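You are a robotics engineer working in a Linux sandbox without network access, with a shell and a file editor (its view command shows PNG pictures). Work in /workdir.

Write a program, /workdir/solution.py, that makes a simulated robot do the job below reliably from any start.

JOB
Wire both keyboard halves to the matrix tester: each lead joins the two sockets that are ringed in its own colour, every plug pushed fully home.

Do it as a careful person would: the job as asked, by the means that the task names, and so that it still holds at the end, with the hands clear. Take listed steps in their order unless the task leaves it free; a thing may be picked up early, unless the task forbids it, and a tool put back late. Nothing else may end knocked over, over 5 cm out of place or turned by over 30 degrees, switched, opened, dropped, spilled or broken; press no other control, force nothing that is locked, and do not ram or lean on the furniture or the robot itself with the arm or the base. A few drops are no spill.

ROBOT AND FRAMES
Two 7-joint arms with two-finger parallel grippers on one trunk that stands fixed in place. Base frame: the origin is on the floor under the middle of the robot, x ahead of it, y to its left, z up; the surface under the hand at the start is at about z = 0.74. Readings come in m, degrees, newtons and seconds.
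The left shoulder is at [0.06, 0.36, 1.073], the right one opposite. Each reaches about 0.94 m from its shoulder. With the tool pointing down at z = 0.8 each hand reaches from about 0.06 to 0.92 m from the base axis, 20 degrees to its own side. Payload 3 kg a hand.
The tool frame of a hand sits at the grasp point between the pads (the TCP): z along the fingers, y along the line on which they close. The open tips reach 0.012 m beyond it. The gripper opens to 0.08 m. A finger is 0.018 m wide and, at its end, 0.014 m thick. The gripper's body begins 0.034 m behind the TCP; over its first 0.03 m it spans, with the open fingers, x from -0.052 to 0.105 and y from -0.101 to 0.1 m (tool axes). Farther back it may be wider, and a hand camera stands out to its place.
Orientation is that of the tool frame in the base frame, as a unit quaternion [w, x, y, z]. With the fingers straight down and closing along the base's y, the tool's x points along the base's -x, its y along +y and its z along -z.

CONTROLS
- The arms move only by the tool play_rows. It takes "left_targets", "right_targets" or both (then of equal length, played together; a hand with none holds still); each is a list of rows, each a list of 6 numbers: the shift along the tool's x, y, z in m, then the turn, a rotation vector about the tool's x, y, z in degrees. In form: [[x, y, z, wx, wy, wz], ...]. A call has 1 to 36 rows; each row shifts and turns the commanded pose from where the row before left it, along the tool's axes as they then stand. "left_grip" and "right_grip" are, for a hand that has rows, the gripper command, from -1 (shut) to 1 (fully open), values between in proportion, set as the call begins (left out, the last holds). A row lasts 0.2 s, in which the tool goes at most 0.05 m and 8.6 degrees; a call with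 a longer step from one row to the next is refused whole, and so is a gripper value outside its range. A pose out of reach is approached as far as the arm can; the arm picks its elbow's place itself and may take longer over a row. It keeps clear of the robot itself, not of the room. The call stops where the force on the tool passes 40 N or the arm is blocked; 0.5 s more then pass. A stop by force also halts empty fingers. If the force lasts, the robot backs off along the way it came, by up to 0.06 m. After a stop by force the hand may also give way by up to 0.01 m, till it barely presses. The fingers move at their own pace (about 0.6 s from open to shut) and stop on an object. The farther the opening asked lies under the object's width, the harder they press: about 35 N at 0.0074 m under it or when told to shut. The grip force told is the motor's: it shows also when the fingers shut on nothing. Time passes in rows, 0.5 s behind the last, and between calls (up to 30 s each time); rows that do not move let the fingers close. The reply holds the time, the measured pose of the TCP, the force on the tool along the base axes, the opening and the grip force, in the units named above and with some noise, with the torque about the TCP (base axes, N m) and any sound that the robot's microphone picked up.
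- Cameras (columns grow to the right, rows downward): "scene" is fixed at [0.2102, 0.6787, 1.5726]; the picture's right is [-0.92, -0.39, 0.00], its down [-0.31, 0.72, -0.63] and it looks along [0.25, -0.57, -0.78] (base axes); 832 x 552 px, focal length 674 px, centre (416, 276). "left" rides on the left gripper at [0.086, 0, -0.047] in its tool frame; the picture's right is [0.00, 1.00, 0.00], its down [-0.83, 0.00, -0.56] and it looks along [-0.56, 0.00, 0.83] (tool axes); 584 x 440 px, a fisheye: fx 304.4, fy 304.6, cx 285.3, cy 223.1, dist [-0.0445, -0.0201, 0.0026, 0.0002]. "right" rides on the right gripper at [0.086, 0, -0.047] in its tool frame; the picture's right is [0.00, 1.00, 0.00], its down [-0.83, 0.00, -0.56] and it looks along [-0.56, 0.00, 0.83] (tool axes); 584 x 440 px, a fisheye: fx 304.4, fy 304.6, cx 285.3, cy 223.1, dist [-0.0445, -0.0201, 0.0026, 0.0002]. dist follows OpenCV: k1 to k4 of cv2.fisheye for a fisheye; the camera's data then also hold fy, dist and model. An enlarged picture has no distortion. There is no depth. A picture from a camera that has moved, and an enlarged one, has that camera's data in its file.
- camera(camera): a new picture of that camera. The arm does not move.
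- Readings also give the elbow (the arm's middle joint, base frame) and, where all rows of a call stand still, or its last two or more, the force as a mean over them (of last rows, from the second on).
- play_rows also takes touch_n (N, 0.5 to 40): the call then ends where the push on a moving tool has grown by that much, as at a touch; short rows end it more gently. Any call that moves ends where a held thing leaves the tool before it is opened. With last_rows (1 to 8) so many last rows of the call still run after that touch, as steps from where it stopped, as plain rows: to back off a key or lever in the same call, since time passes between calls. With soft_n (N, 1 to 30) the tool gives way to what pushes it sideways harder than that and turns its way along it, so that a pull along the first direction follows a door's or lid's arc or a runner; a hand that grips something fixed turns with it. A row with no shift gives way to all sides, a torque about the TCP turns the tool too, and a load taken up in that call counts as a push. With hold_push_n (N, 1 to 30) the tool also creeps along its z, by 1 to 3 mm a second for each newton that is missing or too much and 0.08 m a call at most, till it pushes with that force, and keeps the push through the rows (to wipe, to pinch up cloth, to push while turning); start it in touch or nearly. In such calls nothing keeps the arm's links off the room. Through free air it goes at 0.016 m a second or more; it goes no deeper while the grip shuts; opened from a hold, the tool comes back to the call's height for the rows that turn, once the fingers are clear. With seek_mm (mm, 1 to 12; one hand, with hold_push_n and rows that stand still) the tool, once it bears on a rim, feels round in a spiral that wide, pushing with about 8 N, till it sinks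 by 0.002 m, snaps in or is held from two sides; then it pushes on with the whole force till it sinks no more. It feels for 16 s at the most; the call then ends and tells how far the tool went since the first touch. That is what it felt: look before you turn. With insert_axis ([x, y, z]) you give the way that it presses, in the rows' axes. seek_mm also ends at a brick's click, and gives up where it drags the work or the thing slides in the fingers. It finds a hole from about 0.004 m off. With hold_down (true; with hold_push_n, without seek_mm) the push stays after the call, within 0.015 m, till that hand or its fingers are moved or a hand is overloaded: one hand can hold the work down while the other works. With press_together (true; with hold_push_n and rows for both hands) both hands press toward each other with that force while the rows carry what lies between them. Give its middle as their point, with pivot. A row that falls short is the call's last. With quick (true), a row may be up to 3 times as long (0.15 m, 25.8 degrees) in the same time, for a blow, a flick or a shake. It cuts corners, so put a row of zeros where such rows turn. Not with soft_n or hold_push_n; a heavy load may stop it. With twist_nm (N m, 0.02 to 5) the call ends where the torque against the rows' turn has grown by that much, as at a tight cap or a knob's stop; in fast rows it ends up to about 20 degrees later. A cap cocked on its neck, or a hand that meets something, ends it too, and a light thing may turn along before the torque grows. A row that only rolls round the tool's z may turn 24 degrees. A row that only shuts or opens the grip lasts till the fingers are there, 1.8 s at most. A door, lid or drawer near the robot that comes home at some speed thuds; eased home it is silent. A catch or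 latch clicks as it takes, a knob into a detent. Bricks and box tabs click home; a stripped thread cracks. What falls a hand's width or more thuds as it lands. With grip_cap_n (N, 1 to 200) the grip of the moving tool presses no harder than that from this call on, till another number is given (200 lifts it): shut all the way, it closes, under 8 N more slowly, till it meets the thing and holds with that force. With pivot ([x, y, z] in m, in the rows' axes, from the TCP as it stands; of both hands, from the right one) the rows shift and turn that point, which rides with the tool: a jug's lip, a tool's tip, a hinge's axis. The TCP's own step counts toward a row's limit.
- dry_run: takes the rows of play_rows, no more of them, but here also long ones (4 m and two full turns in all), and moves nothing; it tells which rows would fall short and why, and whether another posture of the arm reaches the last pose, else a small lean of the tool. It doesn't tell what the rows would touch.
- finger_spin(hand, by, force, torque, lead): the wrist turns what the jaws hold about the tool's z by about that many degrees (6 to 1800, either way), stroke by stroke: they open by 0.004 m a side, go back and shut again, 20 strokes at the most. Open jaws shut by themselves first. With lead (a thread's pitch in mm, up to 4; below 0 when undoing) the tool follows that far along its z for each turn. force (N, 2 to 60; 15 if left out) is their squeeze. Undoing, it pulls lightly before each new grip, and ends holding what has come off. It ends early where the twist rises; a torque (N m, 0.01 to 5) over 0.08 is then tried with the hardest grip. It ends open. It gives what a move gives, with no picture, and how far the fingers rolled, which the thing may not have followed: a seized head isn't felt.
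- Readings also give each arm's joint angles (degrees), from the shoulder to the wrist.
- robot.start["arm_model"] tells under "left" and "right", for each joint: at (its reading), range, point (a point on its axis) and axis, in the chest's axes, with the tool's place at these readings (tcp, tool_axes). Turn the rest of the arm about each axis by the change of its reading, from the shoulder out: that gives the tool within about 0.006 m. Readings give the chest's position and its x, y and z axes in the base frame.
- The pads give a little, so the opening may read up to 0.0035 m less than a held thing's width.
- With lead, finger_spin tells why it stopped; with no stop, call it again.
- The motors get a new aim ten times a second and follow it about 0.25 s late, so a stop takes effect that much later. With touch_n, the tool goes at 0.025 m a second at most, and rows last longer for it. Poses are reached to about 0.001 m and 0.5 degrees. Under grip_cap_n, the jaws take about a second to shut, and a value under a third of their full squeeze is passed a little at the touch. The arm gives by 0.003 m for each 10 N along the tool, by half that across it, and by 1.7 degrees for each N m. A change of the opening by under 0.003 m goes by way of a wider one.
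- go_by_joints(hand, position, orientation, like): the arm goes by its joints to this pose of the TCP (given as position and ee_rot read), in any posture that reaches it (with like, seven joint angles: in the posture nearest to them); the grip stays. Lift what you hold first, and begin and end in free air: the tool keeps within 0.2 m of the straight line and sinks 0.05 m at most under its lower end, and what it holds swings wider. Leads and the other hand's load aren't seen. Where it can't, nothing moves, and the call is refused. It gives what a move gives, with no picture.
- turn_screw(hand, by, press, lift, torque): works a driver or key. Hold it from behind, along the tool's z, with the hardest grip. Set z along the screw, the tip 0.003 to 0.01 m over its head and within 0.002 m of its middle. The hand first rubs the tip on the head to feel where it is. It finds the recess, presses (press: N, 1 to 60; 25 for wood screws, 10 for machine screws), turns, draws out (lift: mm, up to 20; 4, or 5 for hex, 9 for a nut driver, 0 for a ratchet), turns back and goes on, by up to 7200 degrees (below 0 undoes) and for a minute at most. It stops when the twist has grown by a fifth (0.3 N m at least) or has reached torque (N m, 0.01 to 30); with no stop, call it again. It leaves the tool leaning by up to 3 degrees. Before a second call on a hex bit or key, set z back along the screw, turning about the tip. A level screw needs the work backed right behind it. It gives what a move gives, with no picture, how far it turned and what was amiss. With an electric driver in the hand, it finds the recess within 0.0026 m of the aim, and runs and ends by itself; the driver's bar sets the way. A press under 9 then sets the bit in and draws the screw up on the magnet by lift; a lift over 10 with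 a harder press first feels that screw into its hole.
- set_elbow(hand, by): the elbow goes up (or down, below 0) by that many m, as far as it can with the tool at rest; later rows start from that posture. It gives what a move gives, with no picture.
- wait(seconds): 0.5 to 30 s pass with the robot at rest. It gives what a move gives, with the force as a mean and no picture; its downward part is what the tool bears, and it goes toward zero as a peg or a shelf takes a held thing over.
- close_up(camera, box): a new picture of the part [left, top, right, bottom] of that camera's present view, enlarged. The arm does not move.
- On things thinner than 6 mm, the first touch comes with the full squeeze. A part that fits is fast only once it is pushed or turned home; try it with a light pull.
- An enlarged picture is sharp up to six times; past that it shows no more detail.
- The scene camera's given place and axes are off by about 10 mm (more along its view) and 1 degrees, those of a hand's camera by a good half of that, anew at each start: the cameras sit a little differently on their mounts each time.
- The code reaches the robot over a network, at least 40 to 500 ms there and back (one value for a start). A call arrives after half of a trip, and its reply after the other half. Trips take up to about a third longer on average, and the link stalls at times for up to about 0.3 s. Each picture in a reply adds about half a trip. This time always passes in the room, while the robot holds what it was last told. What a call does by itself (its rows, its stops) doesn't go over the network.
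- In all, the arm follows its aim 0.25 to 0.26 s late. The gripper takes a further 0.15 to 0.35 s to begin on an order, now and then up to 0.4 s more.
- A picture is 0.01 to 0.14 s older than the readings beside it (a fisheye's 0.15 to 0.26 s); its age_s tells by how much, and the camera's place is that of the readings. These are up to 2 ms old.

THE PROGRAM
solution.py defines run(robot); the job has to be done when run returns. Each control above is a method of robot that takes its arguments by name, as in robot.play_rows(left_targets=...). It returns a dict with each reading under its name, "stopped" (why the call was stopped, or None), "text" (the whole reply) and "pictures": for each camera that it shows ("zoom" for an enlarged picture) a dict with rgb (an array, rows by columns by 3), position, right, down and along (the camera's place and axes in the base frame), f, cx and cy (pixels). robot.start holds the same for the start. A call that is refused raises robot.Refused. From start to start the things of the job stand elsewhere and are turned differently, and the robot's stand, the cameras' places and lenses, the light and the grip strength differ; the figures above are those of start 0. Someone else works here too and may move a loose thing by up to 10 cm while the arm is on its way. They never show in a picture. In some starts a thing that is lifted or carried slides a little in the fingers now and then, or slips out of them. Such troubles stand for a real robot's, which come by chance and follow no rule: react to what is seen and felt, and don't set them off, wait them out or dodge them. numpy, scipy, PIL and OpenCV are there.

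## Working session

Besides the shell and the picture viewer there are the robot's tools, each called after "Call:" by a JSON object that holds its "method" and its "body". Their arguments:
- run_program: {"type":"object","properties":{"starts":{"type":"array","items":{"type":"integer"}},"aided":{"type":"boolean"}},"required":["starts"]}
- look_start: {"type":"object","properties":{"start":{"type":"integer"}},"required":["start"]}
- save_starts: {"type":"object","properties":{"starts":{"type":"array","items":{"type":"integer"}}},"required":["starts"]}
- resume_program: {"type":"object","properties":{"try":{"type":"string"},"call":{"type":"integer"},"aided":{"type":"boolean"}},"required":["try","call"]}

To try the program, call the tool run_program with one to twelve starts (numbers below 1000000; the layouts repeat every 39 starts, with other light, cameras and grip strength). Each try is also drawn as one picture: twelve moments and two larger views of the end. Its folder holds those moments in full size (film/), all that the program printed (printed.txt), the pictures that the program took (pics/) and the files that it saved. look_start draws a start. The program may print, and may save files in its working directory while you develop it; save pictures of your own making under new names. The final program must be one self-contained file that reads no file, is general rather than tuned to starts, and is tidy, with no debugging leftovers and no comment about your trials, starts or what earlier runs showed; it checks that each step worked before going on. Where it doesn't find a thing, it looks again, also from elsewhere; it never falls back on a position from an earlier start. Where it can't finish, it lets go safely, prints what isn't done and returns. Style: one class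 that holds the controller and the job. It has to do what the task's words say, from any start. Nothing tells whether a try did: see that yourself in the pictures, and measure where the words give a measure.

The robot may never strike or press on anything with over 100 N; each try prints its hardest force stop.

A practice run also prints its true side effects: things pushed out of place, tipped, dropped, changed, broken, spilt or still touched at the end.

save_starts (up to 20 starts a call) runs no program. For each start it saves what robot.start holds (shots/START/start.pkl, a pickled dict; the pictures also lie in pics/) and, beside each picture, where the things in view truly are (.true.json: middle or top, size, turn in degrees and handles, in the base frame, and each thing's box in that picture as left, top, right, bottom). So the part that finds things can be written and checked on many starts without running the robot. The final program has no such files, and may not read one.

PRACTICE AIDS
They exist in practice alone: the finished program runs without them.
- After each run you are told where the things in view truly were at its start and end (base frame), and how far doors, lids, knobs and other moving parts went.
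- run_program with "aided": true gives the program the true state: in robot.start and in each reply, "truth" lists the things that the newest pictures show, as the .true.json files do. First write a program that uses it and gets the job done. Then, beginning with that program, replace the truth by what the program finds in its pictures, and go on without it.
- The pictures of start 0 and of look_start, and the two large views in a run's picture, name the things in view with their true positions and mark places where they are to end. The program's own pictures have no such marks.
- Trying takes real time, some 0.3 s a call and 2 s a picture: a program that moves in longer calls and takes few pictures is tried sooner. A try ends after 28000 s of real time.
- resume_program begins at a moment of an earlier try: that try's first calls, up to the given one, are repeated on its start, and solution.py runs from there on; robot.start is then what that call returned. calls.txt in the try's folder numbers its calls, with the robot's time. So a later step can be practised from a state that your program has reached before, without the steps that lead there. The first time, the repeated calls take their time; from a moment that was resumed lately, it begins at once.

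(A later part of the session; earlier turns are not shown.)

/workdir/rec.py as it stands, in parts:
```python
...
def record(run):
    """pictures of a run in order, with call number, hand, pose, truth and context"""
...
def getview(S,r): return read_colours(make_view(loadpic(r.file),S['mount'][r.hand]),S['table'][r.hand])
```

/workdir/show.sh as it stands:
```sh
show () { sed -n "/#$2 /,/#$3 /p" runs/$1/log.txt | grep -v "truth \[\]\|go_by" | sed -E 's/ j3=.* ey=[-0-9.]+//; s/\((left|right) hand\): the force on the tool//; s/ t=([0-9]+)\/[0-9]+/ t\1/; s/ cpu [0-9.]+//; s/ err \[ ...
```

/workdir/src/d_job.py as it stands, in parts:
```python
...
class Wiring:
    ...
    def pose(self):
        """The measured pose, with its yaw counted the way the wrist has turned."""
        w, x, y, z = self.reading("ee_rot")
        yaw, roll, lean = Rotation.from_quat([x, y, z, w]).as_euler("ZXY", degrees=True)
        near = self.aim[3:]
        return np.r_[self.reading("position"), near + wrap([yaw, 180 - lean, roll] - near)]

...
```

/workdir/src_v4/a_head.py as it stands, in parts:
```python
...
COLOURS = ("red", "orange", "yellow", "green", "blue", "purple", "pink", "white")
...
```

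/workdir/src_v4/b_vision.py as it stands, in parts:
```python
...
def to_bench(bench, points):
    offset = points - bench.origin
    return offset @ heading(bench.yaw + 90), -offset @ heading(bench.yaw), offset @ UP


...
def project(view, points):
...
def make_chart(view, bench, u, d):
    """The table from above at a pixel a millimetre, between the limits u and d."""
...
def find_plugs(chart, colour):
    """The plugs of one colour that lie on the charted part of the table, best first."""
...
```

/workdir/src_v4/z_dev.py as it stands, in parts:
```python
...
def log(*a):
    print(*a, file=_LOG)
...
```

View /workdir/runs/017_start21/film.png

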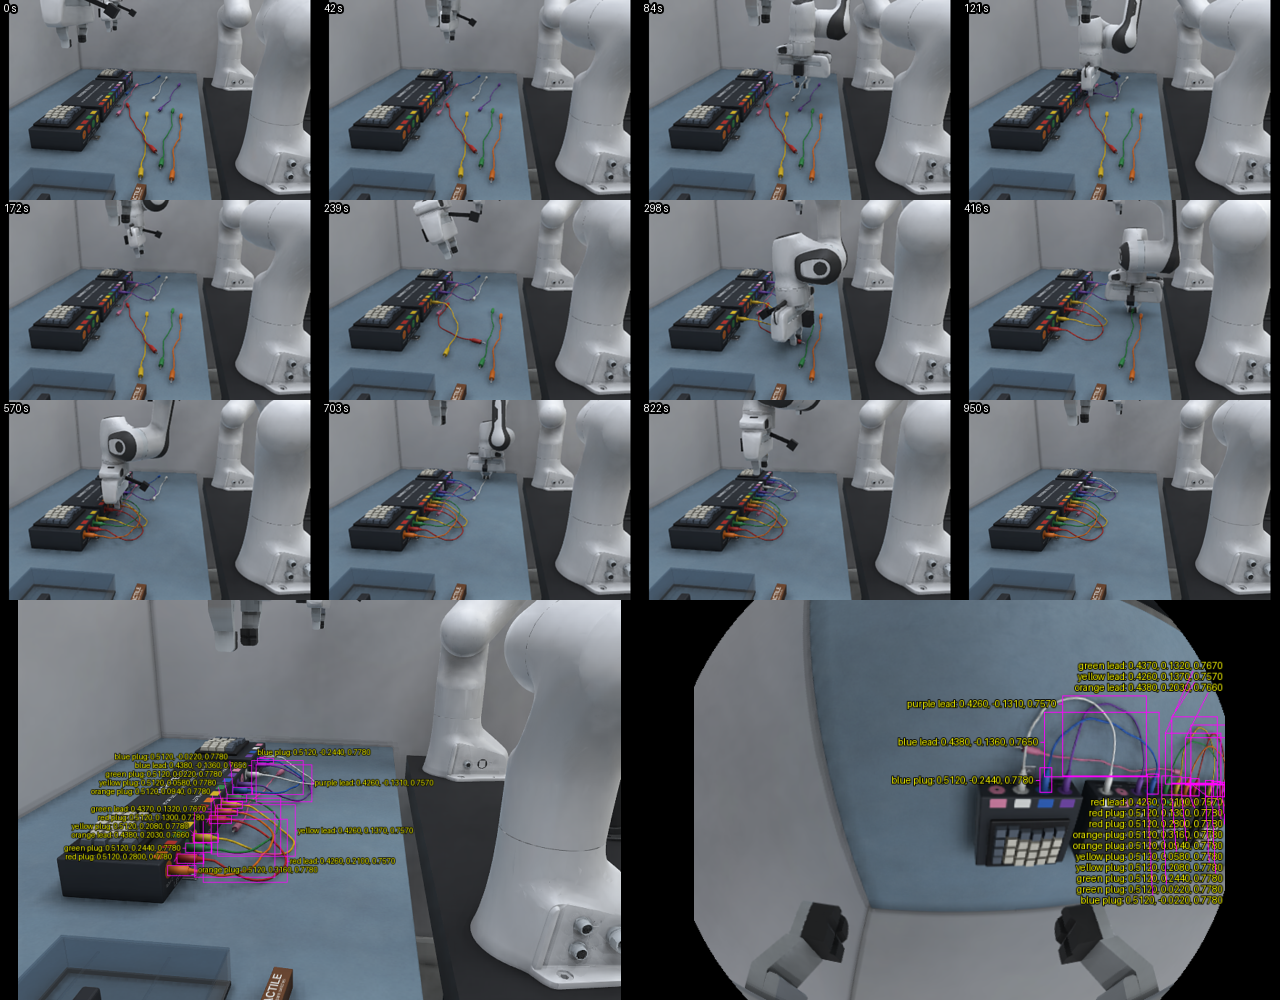

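```bash
cd /workdir; grep -n "choices\|^> survey\|camera\|^> pick" runs/017_start21/log.txt | cut -c1-220 | sed -n 14,30p; ls runs/017_start21/pics | head -40 | tr '\n' ' '; cat rec.py off.py
```

```text
51:  #46 camera {'camera': 'right'}
52:> survey right 0.2 0.17
54:  #48 camera {'camera': 'right'}
55:    choices cpu 5.4 bl(-464,121)>-21:3.4 bl(-464,121)>-243:4.0 wh(-92,136)>-279:6.3 wh(-438,163)>-279:7.7 pu(21,175)>-57:9.9 wh(-92,136)>-129:12.7 pu(21,175)>-207:13.9
56:> pick {hand=right pose=(0.3473 0.0176 0.7534 82.5 0.0 0.0) plug={colour=purple middle=(0.3477 0.0205 0.7456) yaw=82.5 match=0.9945} socket={hand=right u=-0.057 colour=purple} cost=9.891 landing={cost=1.754 point=(0.4
59:  #52 camera {'camera': 'right'}
86:  #76 close_up {'camera': 'right', 'box': [198, 245, 373, 420]}
97:> survey right 0.2 0.17
100:  #85 camera {'camera': 'right'}
101:    choices cpu 0.2 pu(-326,123)>-207:4.1
102:> pick {hand=right pose=(0.4006 -0.3227 0.7534 -77.5 0.0 0.0) plug={colour=purple middle=(0.4013 -0.3256 0.7456) yaw=-77.5 match=1} socket={hand=right u=-0.207 colour=purple} cost=4.078 landing=None crossed=False fet
105:  #89 camera {'camera': 'right'}
121:  #102 close_up {'camera': 'right', 'box': [198, 245, 373, 420]}
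132:> survey right 0.2 0.17
135:  #111 camera {'camera': 'right'}
136:    choices cpu 4.3 bl(-464,122)>-21:3.4 bl(-464,122)>-243:3.9 wh(-437,163)>-279:7.7 wh(-91,137)>-279:8.2 wh(-437,163)>-129:14.2 wh(-91,137)>-129:14.7
137:> survey left 0.2 0.17
000_left.json 000_left.png 000_right.json 000_right.png 000_scene.json 000_scene.png 007_left.json 007_left.png 010_left.json 010_left.png 014_left.json 014_left.png 018_left.json 018_left.png 020_left.json 020_left.png 024_left.json 024_left.png 027_left.json 027_left.png 033_right.json 033_right.png 037_right.json 037_right.png 041_right.json 041_right.png 044_right.json 044_right.png 047_right.json 047_right.png 052_right.json 052_right.png 055_right.json 055_right.png 058_right.json 058_right.png 063_right.json 063_right.png 094_zoom.json 094_zoom.png import re,ast
from off import *
np.set_printoptions(suppress=True,precision=2,linewidth=200)
def record(run):
    """pictures of a run in order, with call number, hand, pose, truth and context"""
    S=pickle.load(open(f'runs/{run}/state.pkl','rb'))
    files=[f for f in sorted(glob.glob(f'runs/{run}/pics/*.png'),key=lambda f:int(os.path.basename(f).split('_')[0])) if not os.path.basename(f).startswith('000_')]
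    out=[]; ctx=None; L=open(f'runs/{run}/log.txt').read().split('\n')
    for i,l in enumerate(L):
        if l.startswith('> '): ctx=l.split()[1]
        m=re.match(r"  #(\d+) (camera|close_up) (.*)",l)
        if m and len(out)<len(files):
            n=int(m[1]); hand=ast.literal_eval(m[3])['camera']
            tr=ast.literal_eval(L[i+1].strip()[6:]) if L[i+1].startswith('     truth') else []
            ev=[e for e in S['events'] if e[1]<n]
            out.append(Record(n=n,hand=hand,file=files[len(out)],ctx=ctx,truth=tr,pose=S['pics'].get(n,{}).get(hand),event=ev[-1] if ev else None,zoom=m[2]=='close_up'))
    return S,out
def getview(S,r): return read_colours(make_view(loadpic(r.file),S['mount'][r.hand]),S['table'][r.hand])
import pickle,json,time,sys,glob,os
exec(open('/workdir/src/a_head.py').read()+open('/workdir/src/b_vision.py').read()+open('/workdir/src/c_plan.py').read()+open('/workdir/src/d_job.py').read())
from mont import mont
def loadpic(png):
    d=json.load(open(png[:-4]+'.json')); d['rgb']=cv2.imread(png)[...,::-1].astype(np.float32); return d
```

```bash
cd /workdir; cat > t50.py <<'E'
from rec import *
S,R=record('017_start21')
ims=[]
for n in (48,85,111):
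    r=[r for r in R if r.n==n][0]; v=getview(S,r)
    ch=make_chart(v,S['bench'],(-0.58,0.16),(0.004,0.33))
    for c in range(4,8):
        for p in find_plugs(ch,c): print(n,COLOURS[c],(np.array(to_bench(S['bench'],p.middle))*1e3).round(),p.yaw,round(p.match,2))
    ims.append(v.rgb)
cv2.imwrite('view/a.png',cv2.resize(np.hstack(ims[:1])[...,::-1],None,fx=2,fy=2))
E
python3 t50.py
```

```text
48 blue [-464.  121.    6.] -104.0 0.98
48 blue [-146.   13.    6.] 84.0 0.98
48 purple [-318.  235.    6.] -98.5 1.0
48 purple [ 21. 175.   6.] 82.5 0.99
48 pink [79. 33.  6.] 86.0 0.86
48 pink [-267.   32.    6.] -97.5 0.72
48 white [-438.  163.    6.] -94.0 0.99
48 white [-92. 136.   6.] 87.5 0.99
85 blue [-146.   13.    6.] 84.0 0.99
85 blue [-465.  122.    6.] -104.0 0.99
85 purple [-326.  123.    6.] -77.5 1.0
85 purple [-40.   3.   6.] 10.0 0.68
85 pink [80. 32.  6.] 86.0 0.86
85 pink [-266.   34.    6.] -96.0 0.78
85 white [-92. 135.   6.] 86.0 0.98
85 white [-437.  163.    6.] -94.0 0.98
111 blue [-146.   13.    6.] 84.0 0.99
111 blue [-464.  122.    6.] -104.0 0.99
111 purple [-39.   2.   6.] 8.5 0.65
111 purple [-211.    4.    6.] -4.0 0.63
111 pink [81. 32.  6.] 86.0 0.83
111 pink [-266.   32.    6.] -97.5 0.71
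111 white [-91. 137.   6.] 86.0 0.99
111 white [-437.  163.    6.] -94.0 0.99[ WARN:0@10.049] global loadsave.cpp:1063 imwrite_ Unsupported depth image for selected encoder is fallbacked to CV_8U.
```

View /workdir/view/a.png

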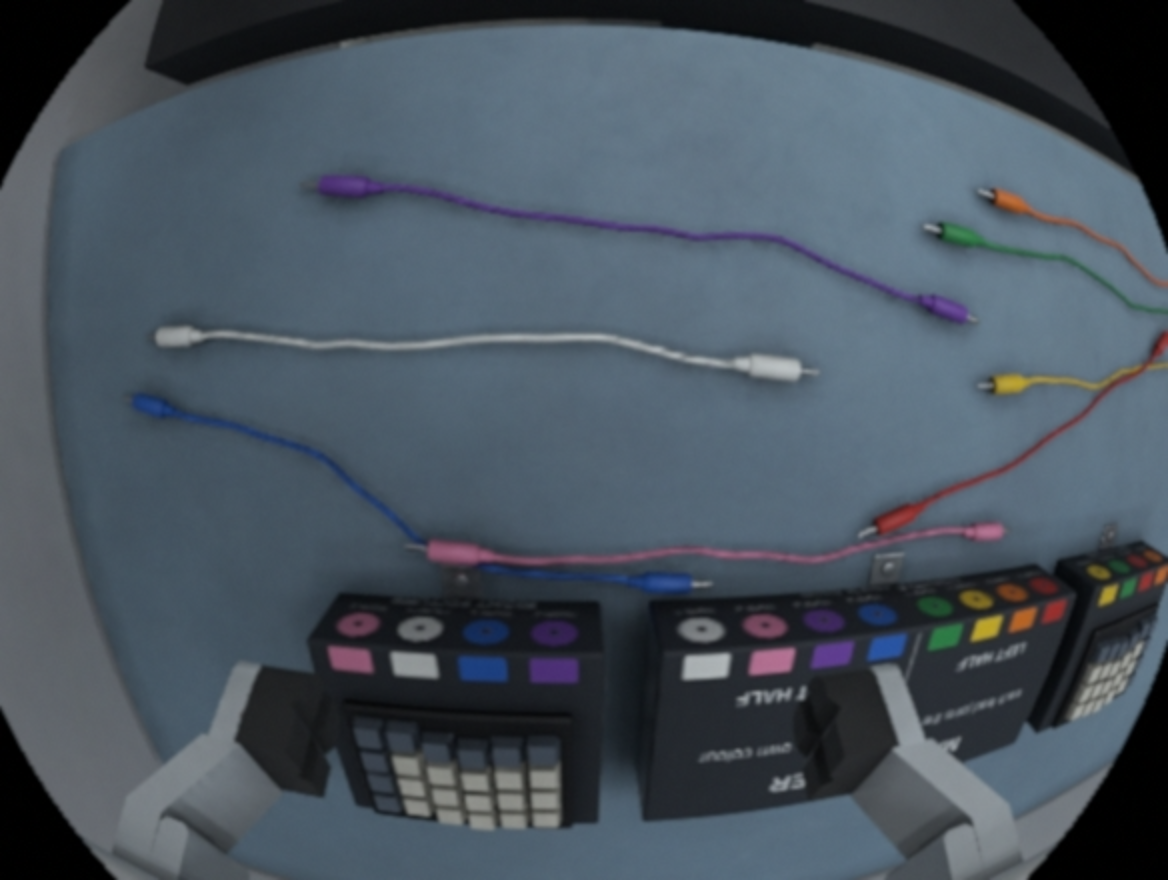

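```bash
cd /workdir; . ./show.sh; echo 23; show 017_start23 193 201 170; echo; show 017_start23 386 399 170; echo 28;  show 017_start28 171 192 170; echo; show 017_start28 327 333 170
```

```text
23

  #386 t614 l 3 rows (0.4619 0.3078 0.9125 -0.5 -9.8 0.3) F [-0.3, 0.2, -0.8] w 0.08  grip=1  
  #387 t615 l 4 rows (0.4175 0.2498 0.9857 -0.1 -19.7 -0.1) F [-0.2, 0.4, 0.1] w 0.08  grip=1  
  #388 camera {'camera': 'left'}
    choices or(54,173)>93:5.6
> pick {hand=left pose=(0.3508 0.1074 0.7536 -96.0 0.0 0.0) plug={colour=orange middle=(0.3505 0.1044 0.7458) yaw=-96 match=0.993} socket={hand=left u=0.093 colour=orange
  #390 t618 l 8 rows (0.3842 0.1783 0.9139 -48.2 -10.1 -0.1) F [-0.4, 0.7, 0.7] w 0.0192  grip=-0.53  
  #391 t621 l 9 rows (0.3498 0.1078 0.8403 -96.2 -0.2 -0.0) F [-0.5, -0.1, 0.4] w 0.0192  grip=-0.53  
  #392 camera {'camera': 'left'}
    fit {colour=orange middle=(0.3509 0.1052 0.7458) yaw=-96 match=1}
  #393 t625 l 15 rows (0.3519 0.1093 0.7641 -96.1 -0.1 -0.1) F [-1.1, 0.0, -0.3] w 0.0192  ch_n=6  
  #394 t626 l 4 rows (0.3510 0.1084 0.7580 -96.1 -0.1 -0.1) F [0.1, 0.1, 0.0] w 0.0192  ch_n=3  
  #395 t628 l 5 rows (0.3506 0.1078 0.7523 -96.1 -0.2 -0.0) F [0.5, 0.3, 1.0] w 0.0192  ch_n=3 STOP row 5  changed by as much as was asked; the commanded p 
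  #396 t629 l 1 rows (0.3507 0.1067 0.7524 -96.1 0.1 0.1) F [-0.4, 0.7, 6.1] w 0.0343  ap_n=6 grip=-1 STOP row 1  passed its limit at 40 N (the readings are from  
!! pick the fingers did not close on one plug
> let_go
  #397 t630 l 1 rows (0.3505 0.1067 0.7526 -96.1 0.0 0.0) F [0.1, 0.1, 0.1] w 0.0191  ap_n=2e+02 grip=-0.53  
  #398 t631 l 3 rows (0.3519 0.1062 0.8379 -96.1 0.1 0.1) F [0.0, -0.6, 0.0] w 0.0191   
> survey left 0.2 0.17
  #399 t634 l 8 rows (0.3839 0.1795 0.9128 -48.0 -9.8 -0.2) F [-0.1, 0.0, 0.5] w 0.0796  grip=1  
28

  #327 camera {'camera': 'left'}
    choices re(598,175)>279:5.3 re(598,175)>129:5.3 re(79,70)>279:47.7? re(79,70)>129:47.7?
> pick {hand=left pose=(0.5004 0.5511 0.7538 -92.5 0.0 0.0) plug={colour=red middle=(0.5003 0.5481 0.7460) yaw=-92.5 match=0.6313} socket={hand=left u=0.279 colour=red} c
  #329 t524 l 8 rows (0.5552 0.4320 0.9110 -46.0 -9.8 -0.2) F [-0.6, 0.3, -0.4] w 0.0192  grip=-0.53  
  #330 t526 l 9 rows (0.5000 0.5519 0.8375 -92.4 0.3 0.2) F [-0.1, -0.2, 0.2] w 0.0192  grip=-0.53  
  #331 camera {'camera': 'left'}
    fit {colour=red middle=(0.5017 0.5369 0.7460) yaw=-91 match=0.6181}
!! pick the plug does not lie as it was seen
> let_go
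  #332 t527 l 1 rows (0.5003 0.5518 0.8377 -92.4 0.3 0.2) F [-1.2, -0.4, -0.9] w 0.0192  ap_n=2e+02 grip=-0.53  
  #333 t528 l 1 rows (0.5003 0.5518 0.8377 -92.4 0.3 0.2) F [-0.4, -0.1, 0.0] w 0.0192   
```

View /workdir/runs/017_start28/film.png

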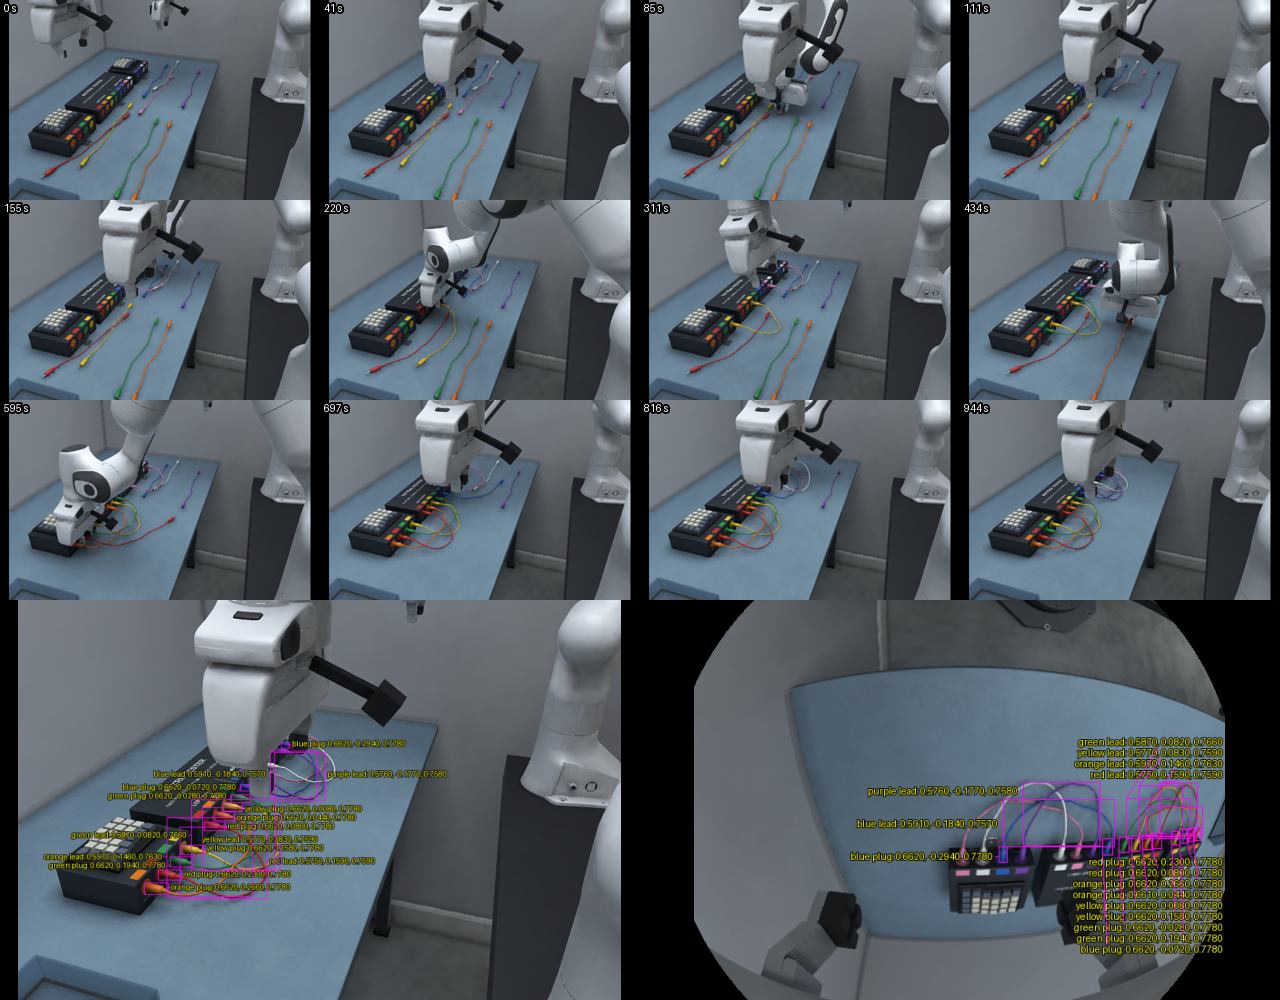

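```bash
cd /workdir; . ./show.sh; echo 23; show 017_start23 195 201 150; echo 28;  show 017_start28 174 192 150; cat > t51.py <<'E'
import re,glob,numpy as np,sys
Z=[]
for f in sorted(glob.glob('runs/%s_start*/log.txt'%sys.argv[1])):
    L=[l for l in open(f).read().split('\n') if 'go_by' not in l and 'truth' not in l]
    for i,l in enumerate(L):
        if l.startswith('> pick'): tgt=float(re.search(r'pose=\(\S+ \S+ (\S+)',l)[1]); ang=re.search(r'pose=\(\S+ \S+ \S+ \S+ (\S+) (\S+)\)',l).groups(); ctx=1
        if 'ap_n=6' in l and 'ch_n=3' in L[i-1]:
            z=[float(re.search(r'rows \(\S+ \S+ (\S+)',L[i+k])[1]) for k in (-2,-1,0,1) if 'rows' in L[i+k]]
            F=[float(re.search(r'F \[\S+ \S+ (\S+)\]',L[i+k])[1]) for k in (-1,0,1) if 'rows' in L[i+k]]
            Z.append((z[0]-tgt-0.003,z[1]-tgt,z[2]-tgt,z[1]))
            if 'STOP' in L[i-1] or 'STOP' in l or max(F)>3: print(f[5:18],l.split()[0],ang,'tgt',tgt,z,F,re.search(r' w (\S+)',l)[1],'touch' if 'STOP' in L[i-1] else '', re.search('STOP.*',l)[0][:40] if 'STOP' in l else '')
Z=np.array(Z)*1e3; print(len(Z)); print(np.percentile(Z,[0,2,10,50,90,98,100],axis=0).round(1)); print(np.corrcoef(Z[:,0],Z[:,1])[0,1])
E
python3 t51.py '01[67]'
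```

```text
23
  #195 t315 l 5 rows (0.4779 0.4749 0.8351 17.0 9.8 0.2) F [-1.0, 0.6, -0.8] w 0.0193  grip=-0.53  
  #196 camera {'camera': 'left'}
    fit {colour=red middle=(0.4832 0.4772 0.7458) yaw=17 match=1}
  #197 t319 l 15 rows (0.4806 0.4750 0.7685 16.9 9.9 -3.0) F [0.1, 0.2, -0.3] w 0.0193  ch_n=6  
  #198 t320 l 5 rows (0.4769 0.4767 0.7589 16.8 9.9 -3.0) F [-0.3, -0.4, 0.0] w 0.0193  ch_n=3  
  #199 t321 l 4 rows (0.4772 0.4769 0.7589 16.8 9.9 -2.9) F [0.2, 0.6, 0.3] w 0.0193  ch_n=3 STOP row 2  changed by as much as was asked; the commande
!! pick the fingers met something on their way down
> let_go
  #200 t322 l 1 rows (0.4773 0.4770 0.7588 16.8 9.9 -3.0) F [0.8, 0.0, 0.1] w 0.0193  ap_n=2e+02 grip=-0.53  
  #201 t323 l 3 rows (0.4754 0.4756 0.8397 16.9 9.9 -3.0) F [-0.2, 0.3, -1.0] w 0.0193   
28
  #174 camera {'camera': 'left'}
    fit {colour=red middle=(0.6033 0.0275 0.7460) yaw=-80 match=1}
  #175 t277 l 15 rows (0.5984 0.0299 0.7692 -80.0 -0.1 7.8) F [1.3, 0.4, 0.0] w 0.0185  ch_n=6  
  #176 t279 l 5 rows (0.6011 0.0306 0.7602 -80.0 -0.1 7.8) F [0.4, -0.8, 0.1] w 0.0185  ch_n=3  
  #177 t280 l 4 rows (0.6013 0.0302 0.7588 -79.9 0.4 7.8) F [0.4, -0.2, 1.1] w 0.0185  ch_n=3 STOP row 4  changed by as much as was asked; the command
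!! pick the fingers met something on their way down
> let_go
  #178 t281 l 1 rows (0.6013 0.0302 0.7589 -79.9 0.4 7.8) F [0.3, 0.1, 1.1] w 0.0185  ap_n=2e+02 grip=-0.53  
  #179 t282 l 3 rows (0.6002 0.0302 0.8394 -79.9 0.4 7.8) F [-0.2, 0.8, -0.5] w 0.0185   
> survey left 0.2 0.17
  #180 t284 l 7 rows (0.5857 0.0891 0.9124 -40.3 -9.7 4.1) F [0.7, -0.2, 0.3] w 0.0795  grip=1  
  #181 t286 l 8 rows (0.5692 0.1495 0.9856 -0.5 -19.8 0.0) F [0.3, -0.5, 0.1] w 0.0795  grip=1  
  #182 camera {'camera': 'left'}
    choices gr(424,198)>243:7.6 gr(81,185)>243:7.6 gr(424,198)>21:7.6 gr(81,185)>21:7.6 or(83,234)>93:8.7 or(427,242)>93:8.7 or(83,234)>315:8.9
> pick {hand=left pose=(0.6004 0.0297 0.7570 -82.5 0.0 8.0) plug={colour=red middle=(0.6023 0.0269 0.7460) yaw=-82.5 match=0.999} socket={hand=left u=
  #184 t292 l 7 rows (0.5843 0.0895 0.9127 -41.4 -9.9 4.5) F [0.4, 0.4, 0.2] w 0.0185  grip=-0.53  
  #185 t294 l 8 rows (0.5998 0.0298 0.8382 -82.6 -0.3 8.1) F [0.4, -0.3, -0.8] w 0.0185  grip=-0.53  
  #186 camera {'camera': 'left'}
    fit {colour=red middle=(0.6023 0.0263 0.7460) yaw=-82.5 match=1}
  #187 t296 l 1 rows (0.6035 0.0090 0.8385 -82.5 -0.4 8.2) F [-0.4, 0.2, -0.4] w 0.0185   
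  #188 t299 l 15 rows (0.6028 0.0073 0.7784 -82.6 0.0 8.9) F [1.4, -0.4, 3.9] w 0.0189  ch_n=6 STOP row 15  changed by as much as was asked; the comma
!! pick the left hand did not get there
> let_go
  #189 t300 l 1 rows (0.6030 0.0074 0.7783 -82.6 0.0 8.9) F [0.1, 0.1, 3.7] w 0.0189  ap_n=2e+02 grip=-0.53  
  #190 t301 l 2 rows (0.6030 0.0087 0.8372 -82.6 -0.1 8.1) F [-0.1, 0.0, -0.8] w 0.0189   
> survey left 0.2 0.17
  #191 t303 l 7 rows (0.5866 0.0786 0.9123 -41.2 -10.5 3.9) F [-0.3, -0.9, 0.1] w 0.0794  grip=1  
  #192 t305 l 8 rows (0.5714 0.1502 0.9855 -0.1 -20.7 -0.1) F [0.8, 0.3, 0.9] w 0.0794  grip=1  
016_start121/ #101 ('0.0', '0.0') tgt 0.7534 [0.7565, 0.7556, 0.7557, 0.7557] [-0.4, 0.2, 0.1] 0.0109 touch 
016_start121/ #349 ('0.0', '0.0') tgt 0.7534 [0.7575, 0.7524, 0.7524, 0.7524] [0.8, 0.8, 0.0] 0.0116 touch 
016_start121/ #506 ('0.0', '0.0') tgt 0.7534 [0.7568, 0.7561, 0.7562, 0.7563] [0.3, 0.4, 0.1] 0.011 touch 
016_start124/ #307 ('0.0', '0.0') tgt 0.7538 [0.7565, 0.7541, 0.7541, 0.7541] [-0.4, 0.2, 0.1] 0.0116  STOP row 1 (left hand): the held thing l
016_start125/ #251 ('5.0', '0.0') tgt 0.7544 [0.7575, 0.7563, 0.7564, 0.7562] [0.1, -0.5, 2.6] 0.0112 touch 
016_start127/ #247 ('0.0', '0.0') tgt 0.7535 [0.7566, 0.756, 0.7562, 0.7563] [1.2, 1.0, -0.2] 0.0112 touch 
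016_start131/ #426 ('0.0', '0.0') tgt 0.7537 [0.7575, 0.7556, 0.7555, 0.7557] [0.5, 1.9, 0.8] 0.0108 touch 
016_start133/ #386 ('0.0', '0.0') tgt 0.7538 [0.7574, 0.7543, 0.7545, 0.7545] [0.0, 3.3, 2.3] 0.0111  
016_start136/ #129 ('0.0', '0.0') tgt 0.7535 [0.7565, 0.7535, 0.7536, 0.7536] [0.6, 0.2, 0.2] 0.0113  STOP row 1 (left hand): the held thing l
017_start160/ #418 ('0.0', '0.0') tgt 0.7535 [0.7656, 0.7557, 0.7558, 0.7557] [1.8, 0.2, 1.6] 0.0106 touch 
017_start170/ #96 ('0.0', '0.0') tgt 0.7541 [0.758, 0.7559, 0.7559, 0.7559] [-0.6, 0.2, 0.4] 0.0108 touch 
017_start22/l #414 ('0.0', '0.0') tgt 0.7538 [0.7571, 0.7534, 0.7536, 0.7536] [-0.4, 2.2, 3.2] 0.0111  
017_start23/l #137 ('0.0', '0.0') tgt 0.7536 [0.7556, 0.7524, 0.7524, 0.7524] [0.1, 0.2, 0.2] 0.0112 touch 
017_start23/l #212 ('0.0', '0.0') tgt 0.7536 [0.7562, 0.7557, 0.7558, 0.7558] [0.7, 0.8, -0.1] 0.011 touch 
017_start23/l #396 ('0.0', '0.0') tgt 0.7536 [0.758, 0.7523, 0.7524] [1.0, 6.1] 0.0343 touch STOP row 1 (left hand): the force on the
017_start24/l #69 ('0.0', '0.0') tgt 0.7539 [0.7559, 0.7546, 0.7545, 0.7545] [0.2, -0.9, 0.1] 0.0112  STOP row 1 (left hand): the held thing l
017_start24/l #307 ('0.0', '0.0') tgt 0.7539 [0.7577, 0.7535, 0.7537, 0.7537] [-0.6, 1.1, 0.7] 0.0115  STOP row 1 (right hand): the held thing 
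017_start26/l #120 ('0.0', '0.0') tgt 0.7536 [0.7571, 0.757, 0.7572, 0.7571] [0.8, 0.8, -0.3] 0.0114 touch 
352
[[-2.300e+00 -1.300e+00 -1.300e+00  7.523e+02]
 [-1.300e+00 -1.000e+00 -1.100e+00  7.527e+02]
 [-7.000e-01 -7.000e-01 -6.000e-01  7.530e+02]
 [ 0.000e+00  1.000e-01  1.000e-01  7.538e+02]
 [ 8.000e-01  8.000e-01  8.000e-01  7.550e+02]
 [ 1.200e+00  1.900e+00  2.000e+00  7.564e+02]
 [ 9.100e+00  3.400e+00  3.600e+00  7.578e+02]]
-0.08414699764872693
```

```bash
cd /workdir; grep -n "seat_gap\|^> inspect" runs/017_start28/log.txt | cut -c1-60 | tr '\n' ' '; grep "^> pick\|^> insert" runs/017_start28/log.txt | sed -E 's/pose=.*plug=/ /; s/landing=.*//' | cut -c1-140 | grep pick; cat > t52.py <<'E'
from rec import *
S,R=record(sys.argv[1])
I=[r for r in R if r.ctx=='inspect'][-2:]
sv=[r for r in R if r.ctx=='survey' and r.hand=='right'][-1]
ims=[cv2.imread(r.file) for r in I]
ims=[cv2.resize(i,(700,int(700*i.shape[0]/i.shape[1]))) for i in ims]
cv2.imwrite('view/a.png',np.hstack(ims))
E
python3 t52.py 017_start28; ls runs/017_start28/film
```

```text
781:> inspect right -0.261 784:< seat_gap 8.674e-19 cpu 0.1 785:< seat_gap 0.0004 cpu 0.1 786:< seat_gap 8.674e-19 cpu 0.1 787:< seat_gap 0.0004 cpu 0.1 789:> inspect right -0.075 793:< seat_gap -0.0014 cpu 0.1 794:< seat_gap -0.0012 cpu 0.1 795:< seat_gap -0.0008 cpu 0.1 796:< seat_gap -0.0012 cpu 0.1 798:> inspect left 0.261 808:< seat_gap 8.674e-19 cpu 0.1 809:< seat_gap 0.0006 cpu 0.1 810:< seat_gap 8.674e-19 cpu 0.1 811:< seat_gap 8.674e-19 cpu 0.1 813:> inspect left 0.075 817:< seat_gap -0.0002 cpu 0.1 818:< seat_gap 0.0006 cpu 0.1 819:< seat_gap 0.0002 cpu 0.1 820:< seat_gap -0.0002 cpu 0.1 > pick {hand=right  {colour=pink middle=(0.5632 -0.0132 0.7460) yaw=85.5 match=0.9766} socket={hand=right u=-0.093 colour=pink}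 cost=4.858 
> pick {hand=right  {colour=pink middle=(0.4974 -0.4077 0.7460) yaw=-98.5 match=0.9833} socket={hand=right u=-0.315 colour=pink} cost=4.761 
> pick {hand=left  {colour=yellow middle=(0.6227 -0.0434 0.7460) yaw=-88.5 match=0.9791} socket={hand=left u=0.057 colour=yellow} cost=4.557
> pick {hand=left  {colour=yellow middle=(0.5738 0.2830 0.7460) yaw=76 match=0.9905} socket={hand=left u=0.207 colour=yellow} cost=5.064 
> pick {hand=left  {colour=red middle=(0.6033 0.0271 0.7460) yaw=-80 match=0.9966} socket={hand=left u=0.279 colour=red} cost=7.031 
> pick {hand=left  {colour=red middle=(0.6023 0.0269 0.7460) yaw=-82.5 match=0.999} socket={hand=left u=0.279 colour=red} cost=11.04 
> pick {hand=left  {colour=green middle=(0.4771 0.3747 0.7460) yaw=91.5 match=0.9956} socket={hand=left u=0.243 colour=green} cost=7.658 
> pick {hand=left  {colour=green middle=(0.4387 -0.0395 0.7460) yaw=-121.5 match=0.9977} socket={hand=left u=0.021 colour=green} cost=5.963 
> pick {hand=left  {colour=orange middle=(0.4395 0.0327 0.7460) yaw=-90 match=0.9951} socket={hand=left u=0.315 colour=orange} cost=8.692 
> pick {hand=left  {colour=orange middle=(0.4409 0.0347 0.7460) yaw=-114.5 match=0.9929} socket={hand=left u=0.093 colour=orange} cost=10.28
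> pick {hand=left  {colour=red middle=(0.5003 0.5481 0.7460) yaw=-92.5 match=0.6313} socket={hand=left u=0.279 colour=red} cost=5.27 
> pick {hand=left  {colour=red middle=(0.6037 0.0291 0.7460) yaw=-78.5 match=0.9357} socket={hand=left u=0.279 colour=red} cost=44.97 
> pick {hand=left  {colour=red middle=(0.4418 0.0007 0.7460) yaw=-112.5 match=0.9991} socket={hand=left u=0.129 colour=red} cost=5.725 
> pick {hand=right  {colour=blue middle=(0.6056 -0.4875 0.7460) yaw=-88.5 match=0.9844} socket={hand=right u=-0.021 colour=blue} cost=2.865 
> pick {hand=right  {colour=blue middle=(0.4823 -0.3271 0.7460) yaw=-101.5 match=0.9996} socket={hand=right u=-0.243 colour=blue} cost=4.995
> pick {hand=right  {colour=white middle=(0.5621 -0.5566 0.7460) yaw=-87.5 match=0.9949} socket={hand=right u=-0.129 colour=white} cost=5.78
> pick {hand=right  {colour=white middle=(0.5017 -0.4413 0.7460) yaw=-94 match=0.9996} socket={hand=right u=-0.279 colour=white} cost=5.831 
> pick {hand=right  {colour=purple middle=(0.4212 -0.1129 0.7460) yaw=92.5 match=0.9998} socket={hand=right u=-0.057 colour=purple} cost=9.9
> pick {hand=right  {colour=purple middle=(0.4431 -0.3401 0.7460) yaw=-110 match=0.9993} socket={hand=right u=-0.207 colour=purple} cost=6.1
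00_0s.png
01_41s.png
02_85s.png
03_111s.png
04_155s.png
05_220s.png
06_311s.png
07_434s.png
08_595s.png
09_697s.png
10_816s.png
11_944s.png
```

View /workdir/view/a.png

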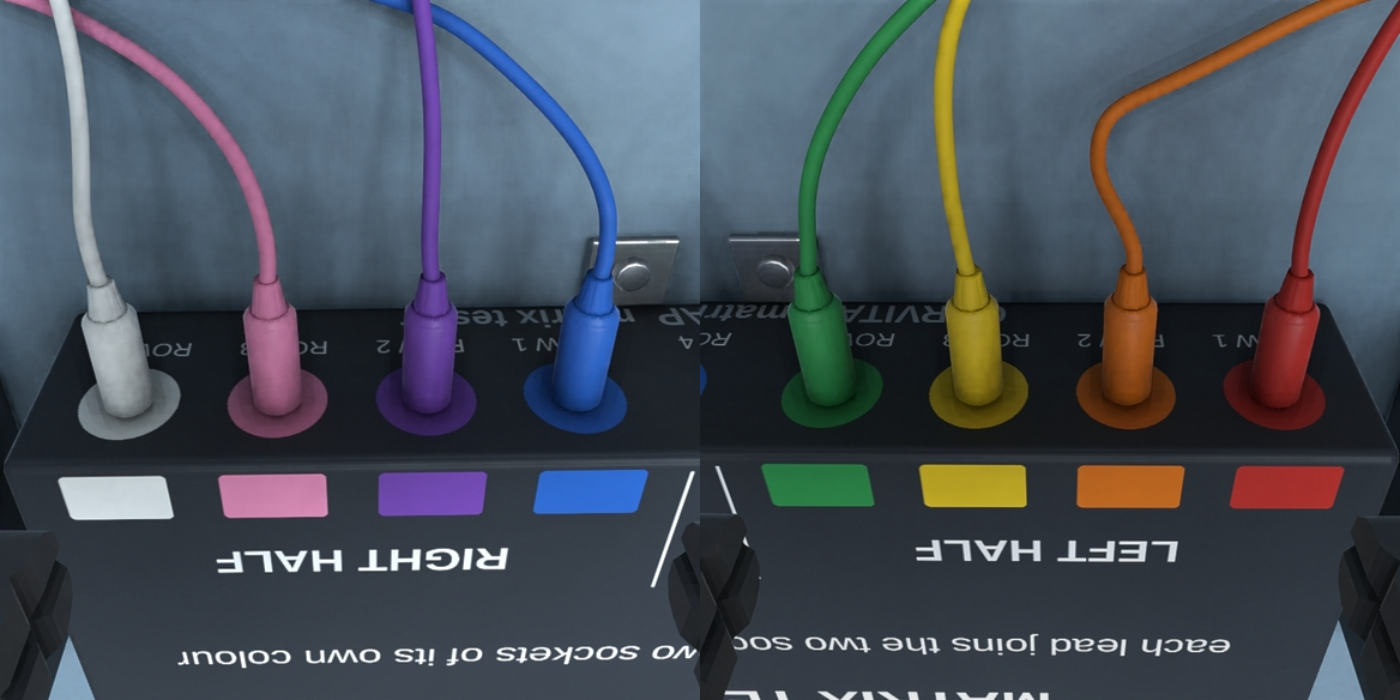

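```bash
cd /workdir; n=$(grep -n "^> insert.*u=0.093 colour=orange" runs/017_start28/log.txt | cut -d: -f1); sed -n "$((n-14)),$((n+14))p" runs/017_start28/log.txt | grep -v go_by | sed -E 's/ ey=[-0-9.]+//; s/\((left|right) hand\): the force on the tool//; s/ t=([0-9]+)\/[0-9]+/ t\1/; s/ cpu [0-9.]+//; s/ err \[[^]]*\]//' | cut -c1-190; sed -n 786,793p runs/017_start28/log.txt | cut -c1-170; ls runs/017_start28; python3 -c "
import pickle
from types import SimpleNamespace as Record
S=pickle.load(open('runs/017_start28/state.pkl','rb')); print(S['bench'], [s.centre for s in S['sockets'] if s.u==0.093])"
```

```text
    fit {colour=orange middle=(0.4409 0.0345 0.7460) yaw=-116 match=1}
  #299 t478 l 1 rows (0.4329 0.0171 0.8398 -114.2 -0.1 -0.1) F [-0.5, -0.9, 0.6] w 0.019 j3=3,22,37,-53   
  #300 t482 l 15 rows (0.4328 0.0174 0.7647 -115.8 0.1 -0.1) F [0.9, 0.2, -0.1] w 0.019 j3=11,33,26,-47  ch_n=6  
  #301 t483 l 4 rows (0.4328 0.0179 0.7569 -115.8 0.1 -0.1) F [0.9, 0.0, -0.3] w 0.019 j3=12,34,25,-46  ch_n=3  
  #302 t484 l 4 rows (0.4328 0.0169 0.7537 -116.2 -0.2 0.3) F [0.4, -0.5, -0.9] w 0.019 j3=13,34,24,-45  ch_n=3  
  #303 t487 l 8 rows (0.4422 0.0375 0.7532 -116.2 -0.3 0.2) F [0.6, 0.0, -1.3] w 0.019 j3=11,33,24,-48  ch_n=5  
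  #304 t488 l 1 rows (0.4421 0.0375 0.7531 -116.2 -0.3 0.2) F [0.6, -0.2, -0.1] w 0.0116 j3=11,33,24,-48  ap_n=6 grip=-1  
  #305 t489 l 1 rows (0.4422 0.0375 0.7531 -116.2 -0.3 0.2) F [-1.0, 0.6, 0.3] w 0.0109 j3=11,33,24,-48  ap_n=2e+02 grip=-1  
> carry {hand=left u=0.093 colour=orange} None
  #306 t490 l 2 rows (0.4419 0.0375 0.7657 -116.2 -0.2 0.3) F [-0.4, 0.5, 0.0] w 0.0109 j3=9,32,26,-49   
  #307 t492 l 4 rows (0.4555 0.0519 0.8386 -91.1 -0.0 0.2) F [-0.1, 0.3, -0.1] w 0.0109 j3=4,20,32,-38   
  #308 t494 l 6 rows (0.5387 0.0478 0.8394 -45.9 -0.1 0.3) F [-0.5, -0.8, -0.9] w 0.0109 j3=12,26,20,-1   
  #309 t495 l 6 rows (0.6226 0.0439 0.8387 -0.1 -0.1 -0.1) F [-1.0, -1.5, -0.6] w 0.0109 j3=20,35,10,35   
  #310 t496 l 3 rows (0.6236 0.0443 0.7832 -0.2 -0.1 -0.2) F [-0.3, -0.5, -0.7] w 0.0109 j3=20,42,9,35   
> insert {hand=left u=0.093 colour=orange}
  #311 close_up {'camera': 'left', 'box': [198, 245, 373, 420]}
< fit_held {nose=(0.6414 0.0443 0.7765) axis=(0.9999 -0.0122 -0.0037) match=0.9167}
< home_pose [(0.6563 0.0439 0.7850 -0.2 0.0 0.0), 0.01785]
  #312 t498 l 2 rows (0.6374 0.0442 0.7845 -0.1 -0.2 -0.2) F [-0.9, -0.3, -0.1] w 0.0109 j3=20,43,9,34  ch_n=7  
  #313 t501 l 11 rows (0.6464 0.0442 0.7854 -0.2 -0.1 0.2) F [-2.8, -0.6, 0.2] w 0.0109 j3=20,44,9,34  ch_n=9  
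< enter True
  #314 t503 l 7 rows (0.6560 0.0438 0.7853 -0.1 -0.3 0.3) F [-19.7, 3.2, 5.2] w 0.0109 j3=20,46,9,34   snap
  #315 t504 l 2 rows (0.6560 0.0438 0.7852 -0.1 -0.1 0.2) F [-3.7, 0.5, 1.3] w 0.0109 j3=20,45,9,34   
< press_home True
  #316 t505 l 1 rows (0.6570 0.0444 0.7851 -0.1 0.5 0.5) F [0.4, -0.3, 0.6] w 0.0189 j3=20,45,8,34  ap_n=2e+02 grip=-0.53  
  #317 t506 l 2 rows (0.6574 0.0447 0.8399 -0.1 0.5 0.5) F [0.4, 0.2, 0.2] w 0.0189 j3=20,39,9,33   
> survey left 0.2 0.17
  #318 t508 l 3 rows (0.6124 0.0973 0.9119 -0.3 -9.9 0.3) F [0.5, 0.5, -0.1] w 0.0798 j3=13,27,12,26  grip=1  
  #319 t509 l 4 rows (0.5695 0.1521 0.9856 -0.2 -19.9 -0.2) F [-0.3, 0.3, 0.6] w 0.0798 j3=8,17,13,19  grip=1  
< seat_gap 8.674e-19 cpu 0.1
< seat_gap 0.0004 cpu 0.1
< inspect True cpu 0.7
> inspect right -0.075
  #601 t=924/1857 r 3 rows (0.6287 -0.2175 0.8641 -0.2 0.0 -0.2) err [-0.1 93.7  1. ] F [0.1, -0.5, -0.3] w 0.0799 j3=9,24,6,17 ey=-0.324  grip=1  
  #602 t=925/1859 r 5 rows (0.6296 -0.1237 0.8634 -0.2 0.0 -0.1) err [ 0.5 94.5  0.3] F [-1.0, 0.2, 0.0] w 0.0799 j3=16,28,7,26 ey=-0.287  grip=1  
  #603 close_up {'camera': 'right', 'box': [160, 180, 410, 330]}
< seat_gap -0.0014 cpu 0.1
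calls.txt
film
film.png
log.txt
pics
printed.txt
solution.py
state.pkl
namespace(origin=array([ 0.67364741, -0.05032701,  0.74012523]), yaw=np.float64(-0.19469551810885832)) [array([0.67412963, 0.04385959, 0.77831011])]
```

```bash
cd /workdir; cat > t53.py <<'E'
import re,glob
for f in sorted(glob.glob('runs/01[4-7]_start*/log.txt')):
    L=open(f).read().split('\n')
    for i,l in enumerate(L):
        if l.startswith('> pick'):
            m=float(re.search(r'match=([\d.]+)',l)[1]); fit=None; res='ok'
            for k in L[i+1:]:
                if k.startswith('> '): break
                if k.startswith('    fit'): fit=float(re.search(r'match=([-\d.e]+)',k)[1])
                if k.startswith('!!'): res=k[8:50]
            if m<0.84 or (fit or 1)<0.84: print(f[5:-8],re.search(r'colour=(\S+) middle=(\(\S+ \S+)',l).groups(),m,fit,res)
E
python3 t53.py; cat exp.py | head -40; grep -n "" runs/017_start21/calls.txt | sed -n 92,104p | cut -c1-160
```

```text
014_start40 ('pink', '(0.6718 -0.4180') 0.7943 1.0 ok
015_start88 ('yellow', '(0.4818 0.5228') 0.6812 0.0699 the plug does not lie as it was seen
015_start88 ('yellow', '(0.4800 0.5206') 0.6892 0.07469 the plug does not lie as it was seen
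015_start88 ('yellow', '(0.4888 0.1596') 0.8897 0.8362 the hand met something on its way down
015_start88 ('yellow', '(0.4755 0.4952') 0.7252 0.712 the left hand did not get there
015_start88 ('yellow', '(0.4739 0.4946') 0.7306 0.6915 the left hand did not get there
015_start88 ('yellow', '(0.4739 0.4956') 0.7265 0.6943 the left hand did not get there
015_start88 ('yellow', '(0.4802 0.5236') 0.6869 0.1307 the plug does not lie as it was seen
015_start88 ('yellow', '(0.4747 0.4952') 0.7306 0.6861 the left hand did not get there
015_start88 ('yellow', '(0.4772 0.5216') 0.6942 0.1622 the plug does not lie as it was seen
015_start88 ('yellow', '(0.4795 0.5042') 0.6482 0.5291 the plug does not lie as it was seen
015_start88 ('yellow', '(0.4782 0.5232') 0.6952 0.1796 the plug does not lie as it was seen
015_start88 ('yellow', '(0.4789 0.5046') 0.6592 0.5457 the plug does not lie as it was seen
015_start88 ('yellow', '(0.4789 0.5042') 0.6349 0.5073 the plug does not lie as it was seen
015_start88 ('yellow', '(0.4799 0.5042') 0.6392 0.5425 the plug does not lie as it was seen
015_start88 ('yellow', '(0.4795 0.5046') 0.6366 0.5999 the plug does not lie as it was seen
015_start88 ('yellow', '(0.4723 0.4960') 0.7316 0.6709 the left hand did not get there
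015_start88 ('yellow', '(0.4798 0.5262') 0.6805 0.1613 the plug does not lie as it was seen
015_start88 ('yellow', '(0.4794 0.5246') 0.6627 0.3106 the plug does not lie as it was seen
015_start88 ('yellow', '(0.4789 0.5046') 0.6404 0.5654 the plug does not lie as it was seen
015_start88 ('yellow', '(0.4804 0.5204') 0.6865 0.3535 the plug does not lie as it was seen
015_start88 ('yellow', '(0.4960 0.1778') 0.7986 0.8062 the hand met something on its way down
015_start88 ('yellow', '(0.4954 0.1752') 0.8318 0.7705 the hand met something on its way down
015_start88 ('yellow', '(0.4952 0.1748') 0.8106 0.8524 ok
015_start94 ('blue', '(0.6800 0.0180') 0.7836 0.822 the hand met something on its way down
015_start94 ('blue', '(0.6787 0.0166') 0.7579 0.7851 the fingers did not close on one plug
016_start136 ('pink', '(0.4911 -0.3288') 0.8319 1.0 ok
017_start28 ('red', '(0.5003 0.5481') 0.6313 0.6181 the plug does not lie as it was seen
017_start28 ('red', '(0.6037 0.0291') 0.9357 0.8214 ok

def run(robot):
    w=Wiring(robot); w.find_sockets(); b=w.bench; h='right'
    def J(): log('      J',w.readings[h+'_elbow'],w.readings[h+'_joint angles'],w.readings['time_s'])
    ch=w.survey(h,0.2); J()
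    def reset():
        j=np.array(w.readings[h+'_joint angles']); like=j.copy(); like[0]=j[0]+j[2]*np.cos(np.radians(j[1])); like[2]=0; like[4]=0
        r=w.call('go_by_joints',hand=h,position=w.readings[h+'_position'],orientation=w.readings[h+'_ee_rot'],like=like.tolist()); log(r['text'][:200]); J(); w.aim[h]=w.pose(h)
    reset()
    p=min(find_plugs(ch,4),key=lambda p:p.middle[1]); _W[0]=4
    pose=np.r_[p.middle+(BARREL_RADIUS+FINGER_TIP)*UP,b.yaw,0,0]
    w.move(h,w.at_height(pose,0.1),opening=0,still=1); w.picture(h); J()
    w.steer(h,shifted(pose,0.004*UP))
    w.steer(h,shifted(pose,-0.003*UP),step=0.001,touch_n=3); w.picture(h)
    for k in range(2):
        w.play(h,shifted(w.aim[h],0.035*heading(p.yaw)),step=0.006,hold_push_n=5); log(w.readings['text'][:300]); w.picture(h)
    w.aim[h]=w.pose(h)
    w.move(h,w.at_height(w.aim[h],0.1)); w.picture(h)
    for d,pitch in ((0.03,10),(0.03,0),(0.25,10),(0.25,0)):
        w.play(h,np.r_[to_base(b,-0.44,d,0.1),-90,pitch,0],opening=OPENING)
        w.play(h,np.r_[to_base(b,-0.53,d,0.04),-90,pitch,0],step=0.01); J()
        w.play(h,np.r_[to_base(b,-0.44,d,0.1),-90,pitch,0])
    w.play(h,np.r_[to_base(b,-0.3,0.2,0.4),75,0,0]); w.play(h,np.r_[to_base(b,-0.02,0.05,0.1),0,10,0]); J()
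    ch=w.survey(h,0.2); J(); reset()
92:92 146.5 s play_rows
93:93 147.9 s play_rows
94:94 150.5 s play_rows
95:95 151.8 s play_rows
96:96 152.7 s play_rows
97:97 154.1 s play_rows
98:98 155.4 s go_by_joints
99:99 157.4 s play_rows
100:100 158.7 s go_by_joints
101:101 159.9 s play_rows
102:102 159.9 s close_up
103:103 161.9 s play_rows
104:104 164.5 s play_rows
```

```bash
cd /workdir; cat > t54.py <<'E'
from rec import *
tiles=[]
for run,pts in (('015_start88',[(0.4818,0.5228),(0.4747,0.4952),(0.479,0.5045)]),('017_start28',[(0.5003,0.5481)])):
    S,R=record(run)
    for ctx in ('survey','pick'):
        c=[r for r in R if r.ctx==ctx and r.hand=='left' and (ctx=='survey' or r.pose[1]>0.47)]
        r=c[-1] if ctx=='survey' else c[min(2,len(c)-1)]
        v=getview(S,r); px=project(v,np.array([[*p,0.746] for p in pts])); im=np.clip(v.rgb[...,::-1],0,255).astype(np.uint8).copy()
        c0=px.mean(0).astype(int); h=50 if ctx=='survey' else 130
        big=cv2.copyMakeBorder(im,h,h,h,h,0)[c0[1]:c0[1]+2*h,c0[0]:c0[0]+2*h]; big=cv2.resize(big,(350,350),interpolation=cv2.INTER_CUBIC)
        for p in px: cv2.circle(big,tuple(((p-c0+h)*175/h).astype(int)),3,(0,255,0),1)
        tiles.append(big)
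cv2.imwrite('view/a.png',np.hstack(tiles))
E
python3 t54.py
```

```text
(no output)
```

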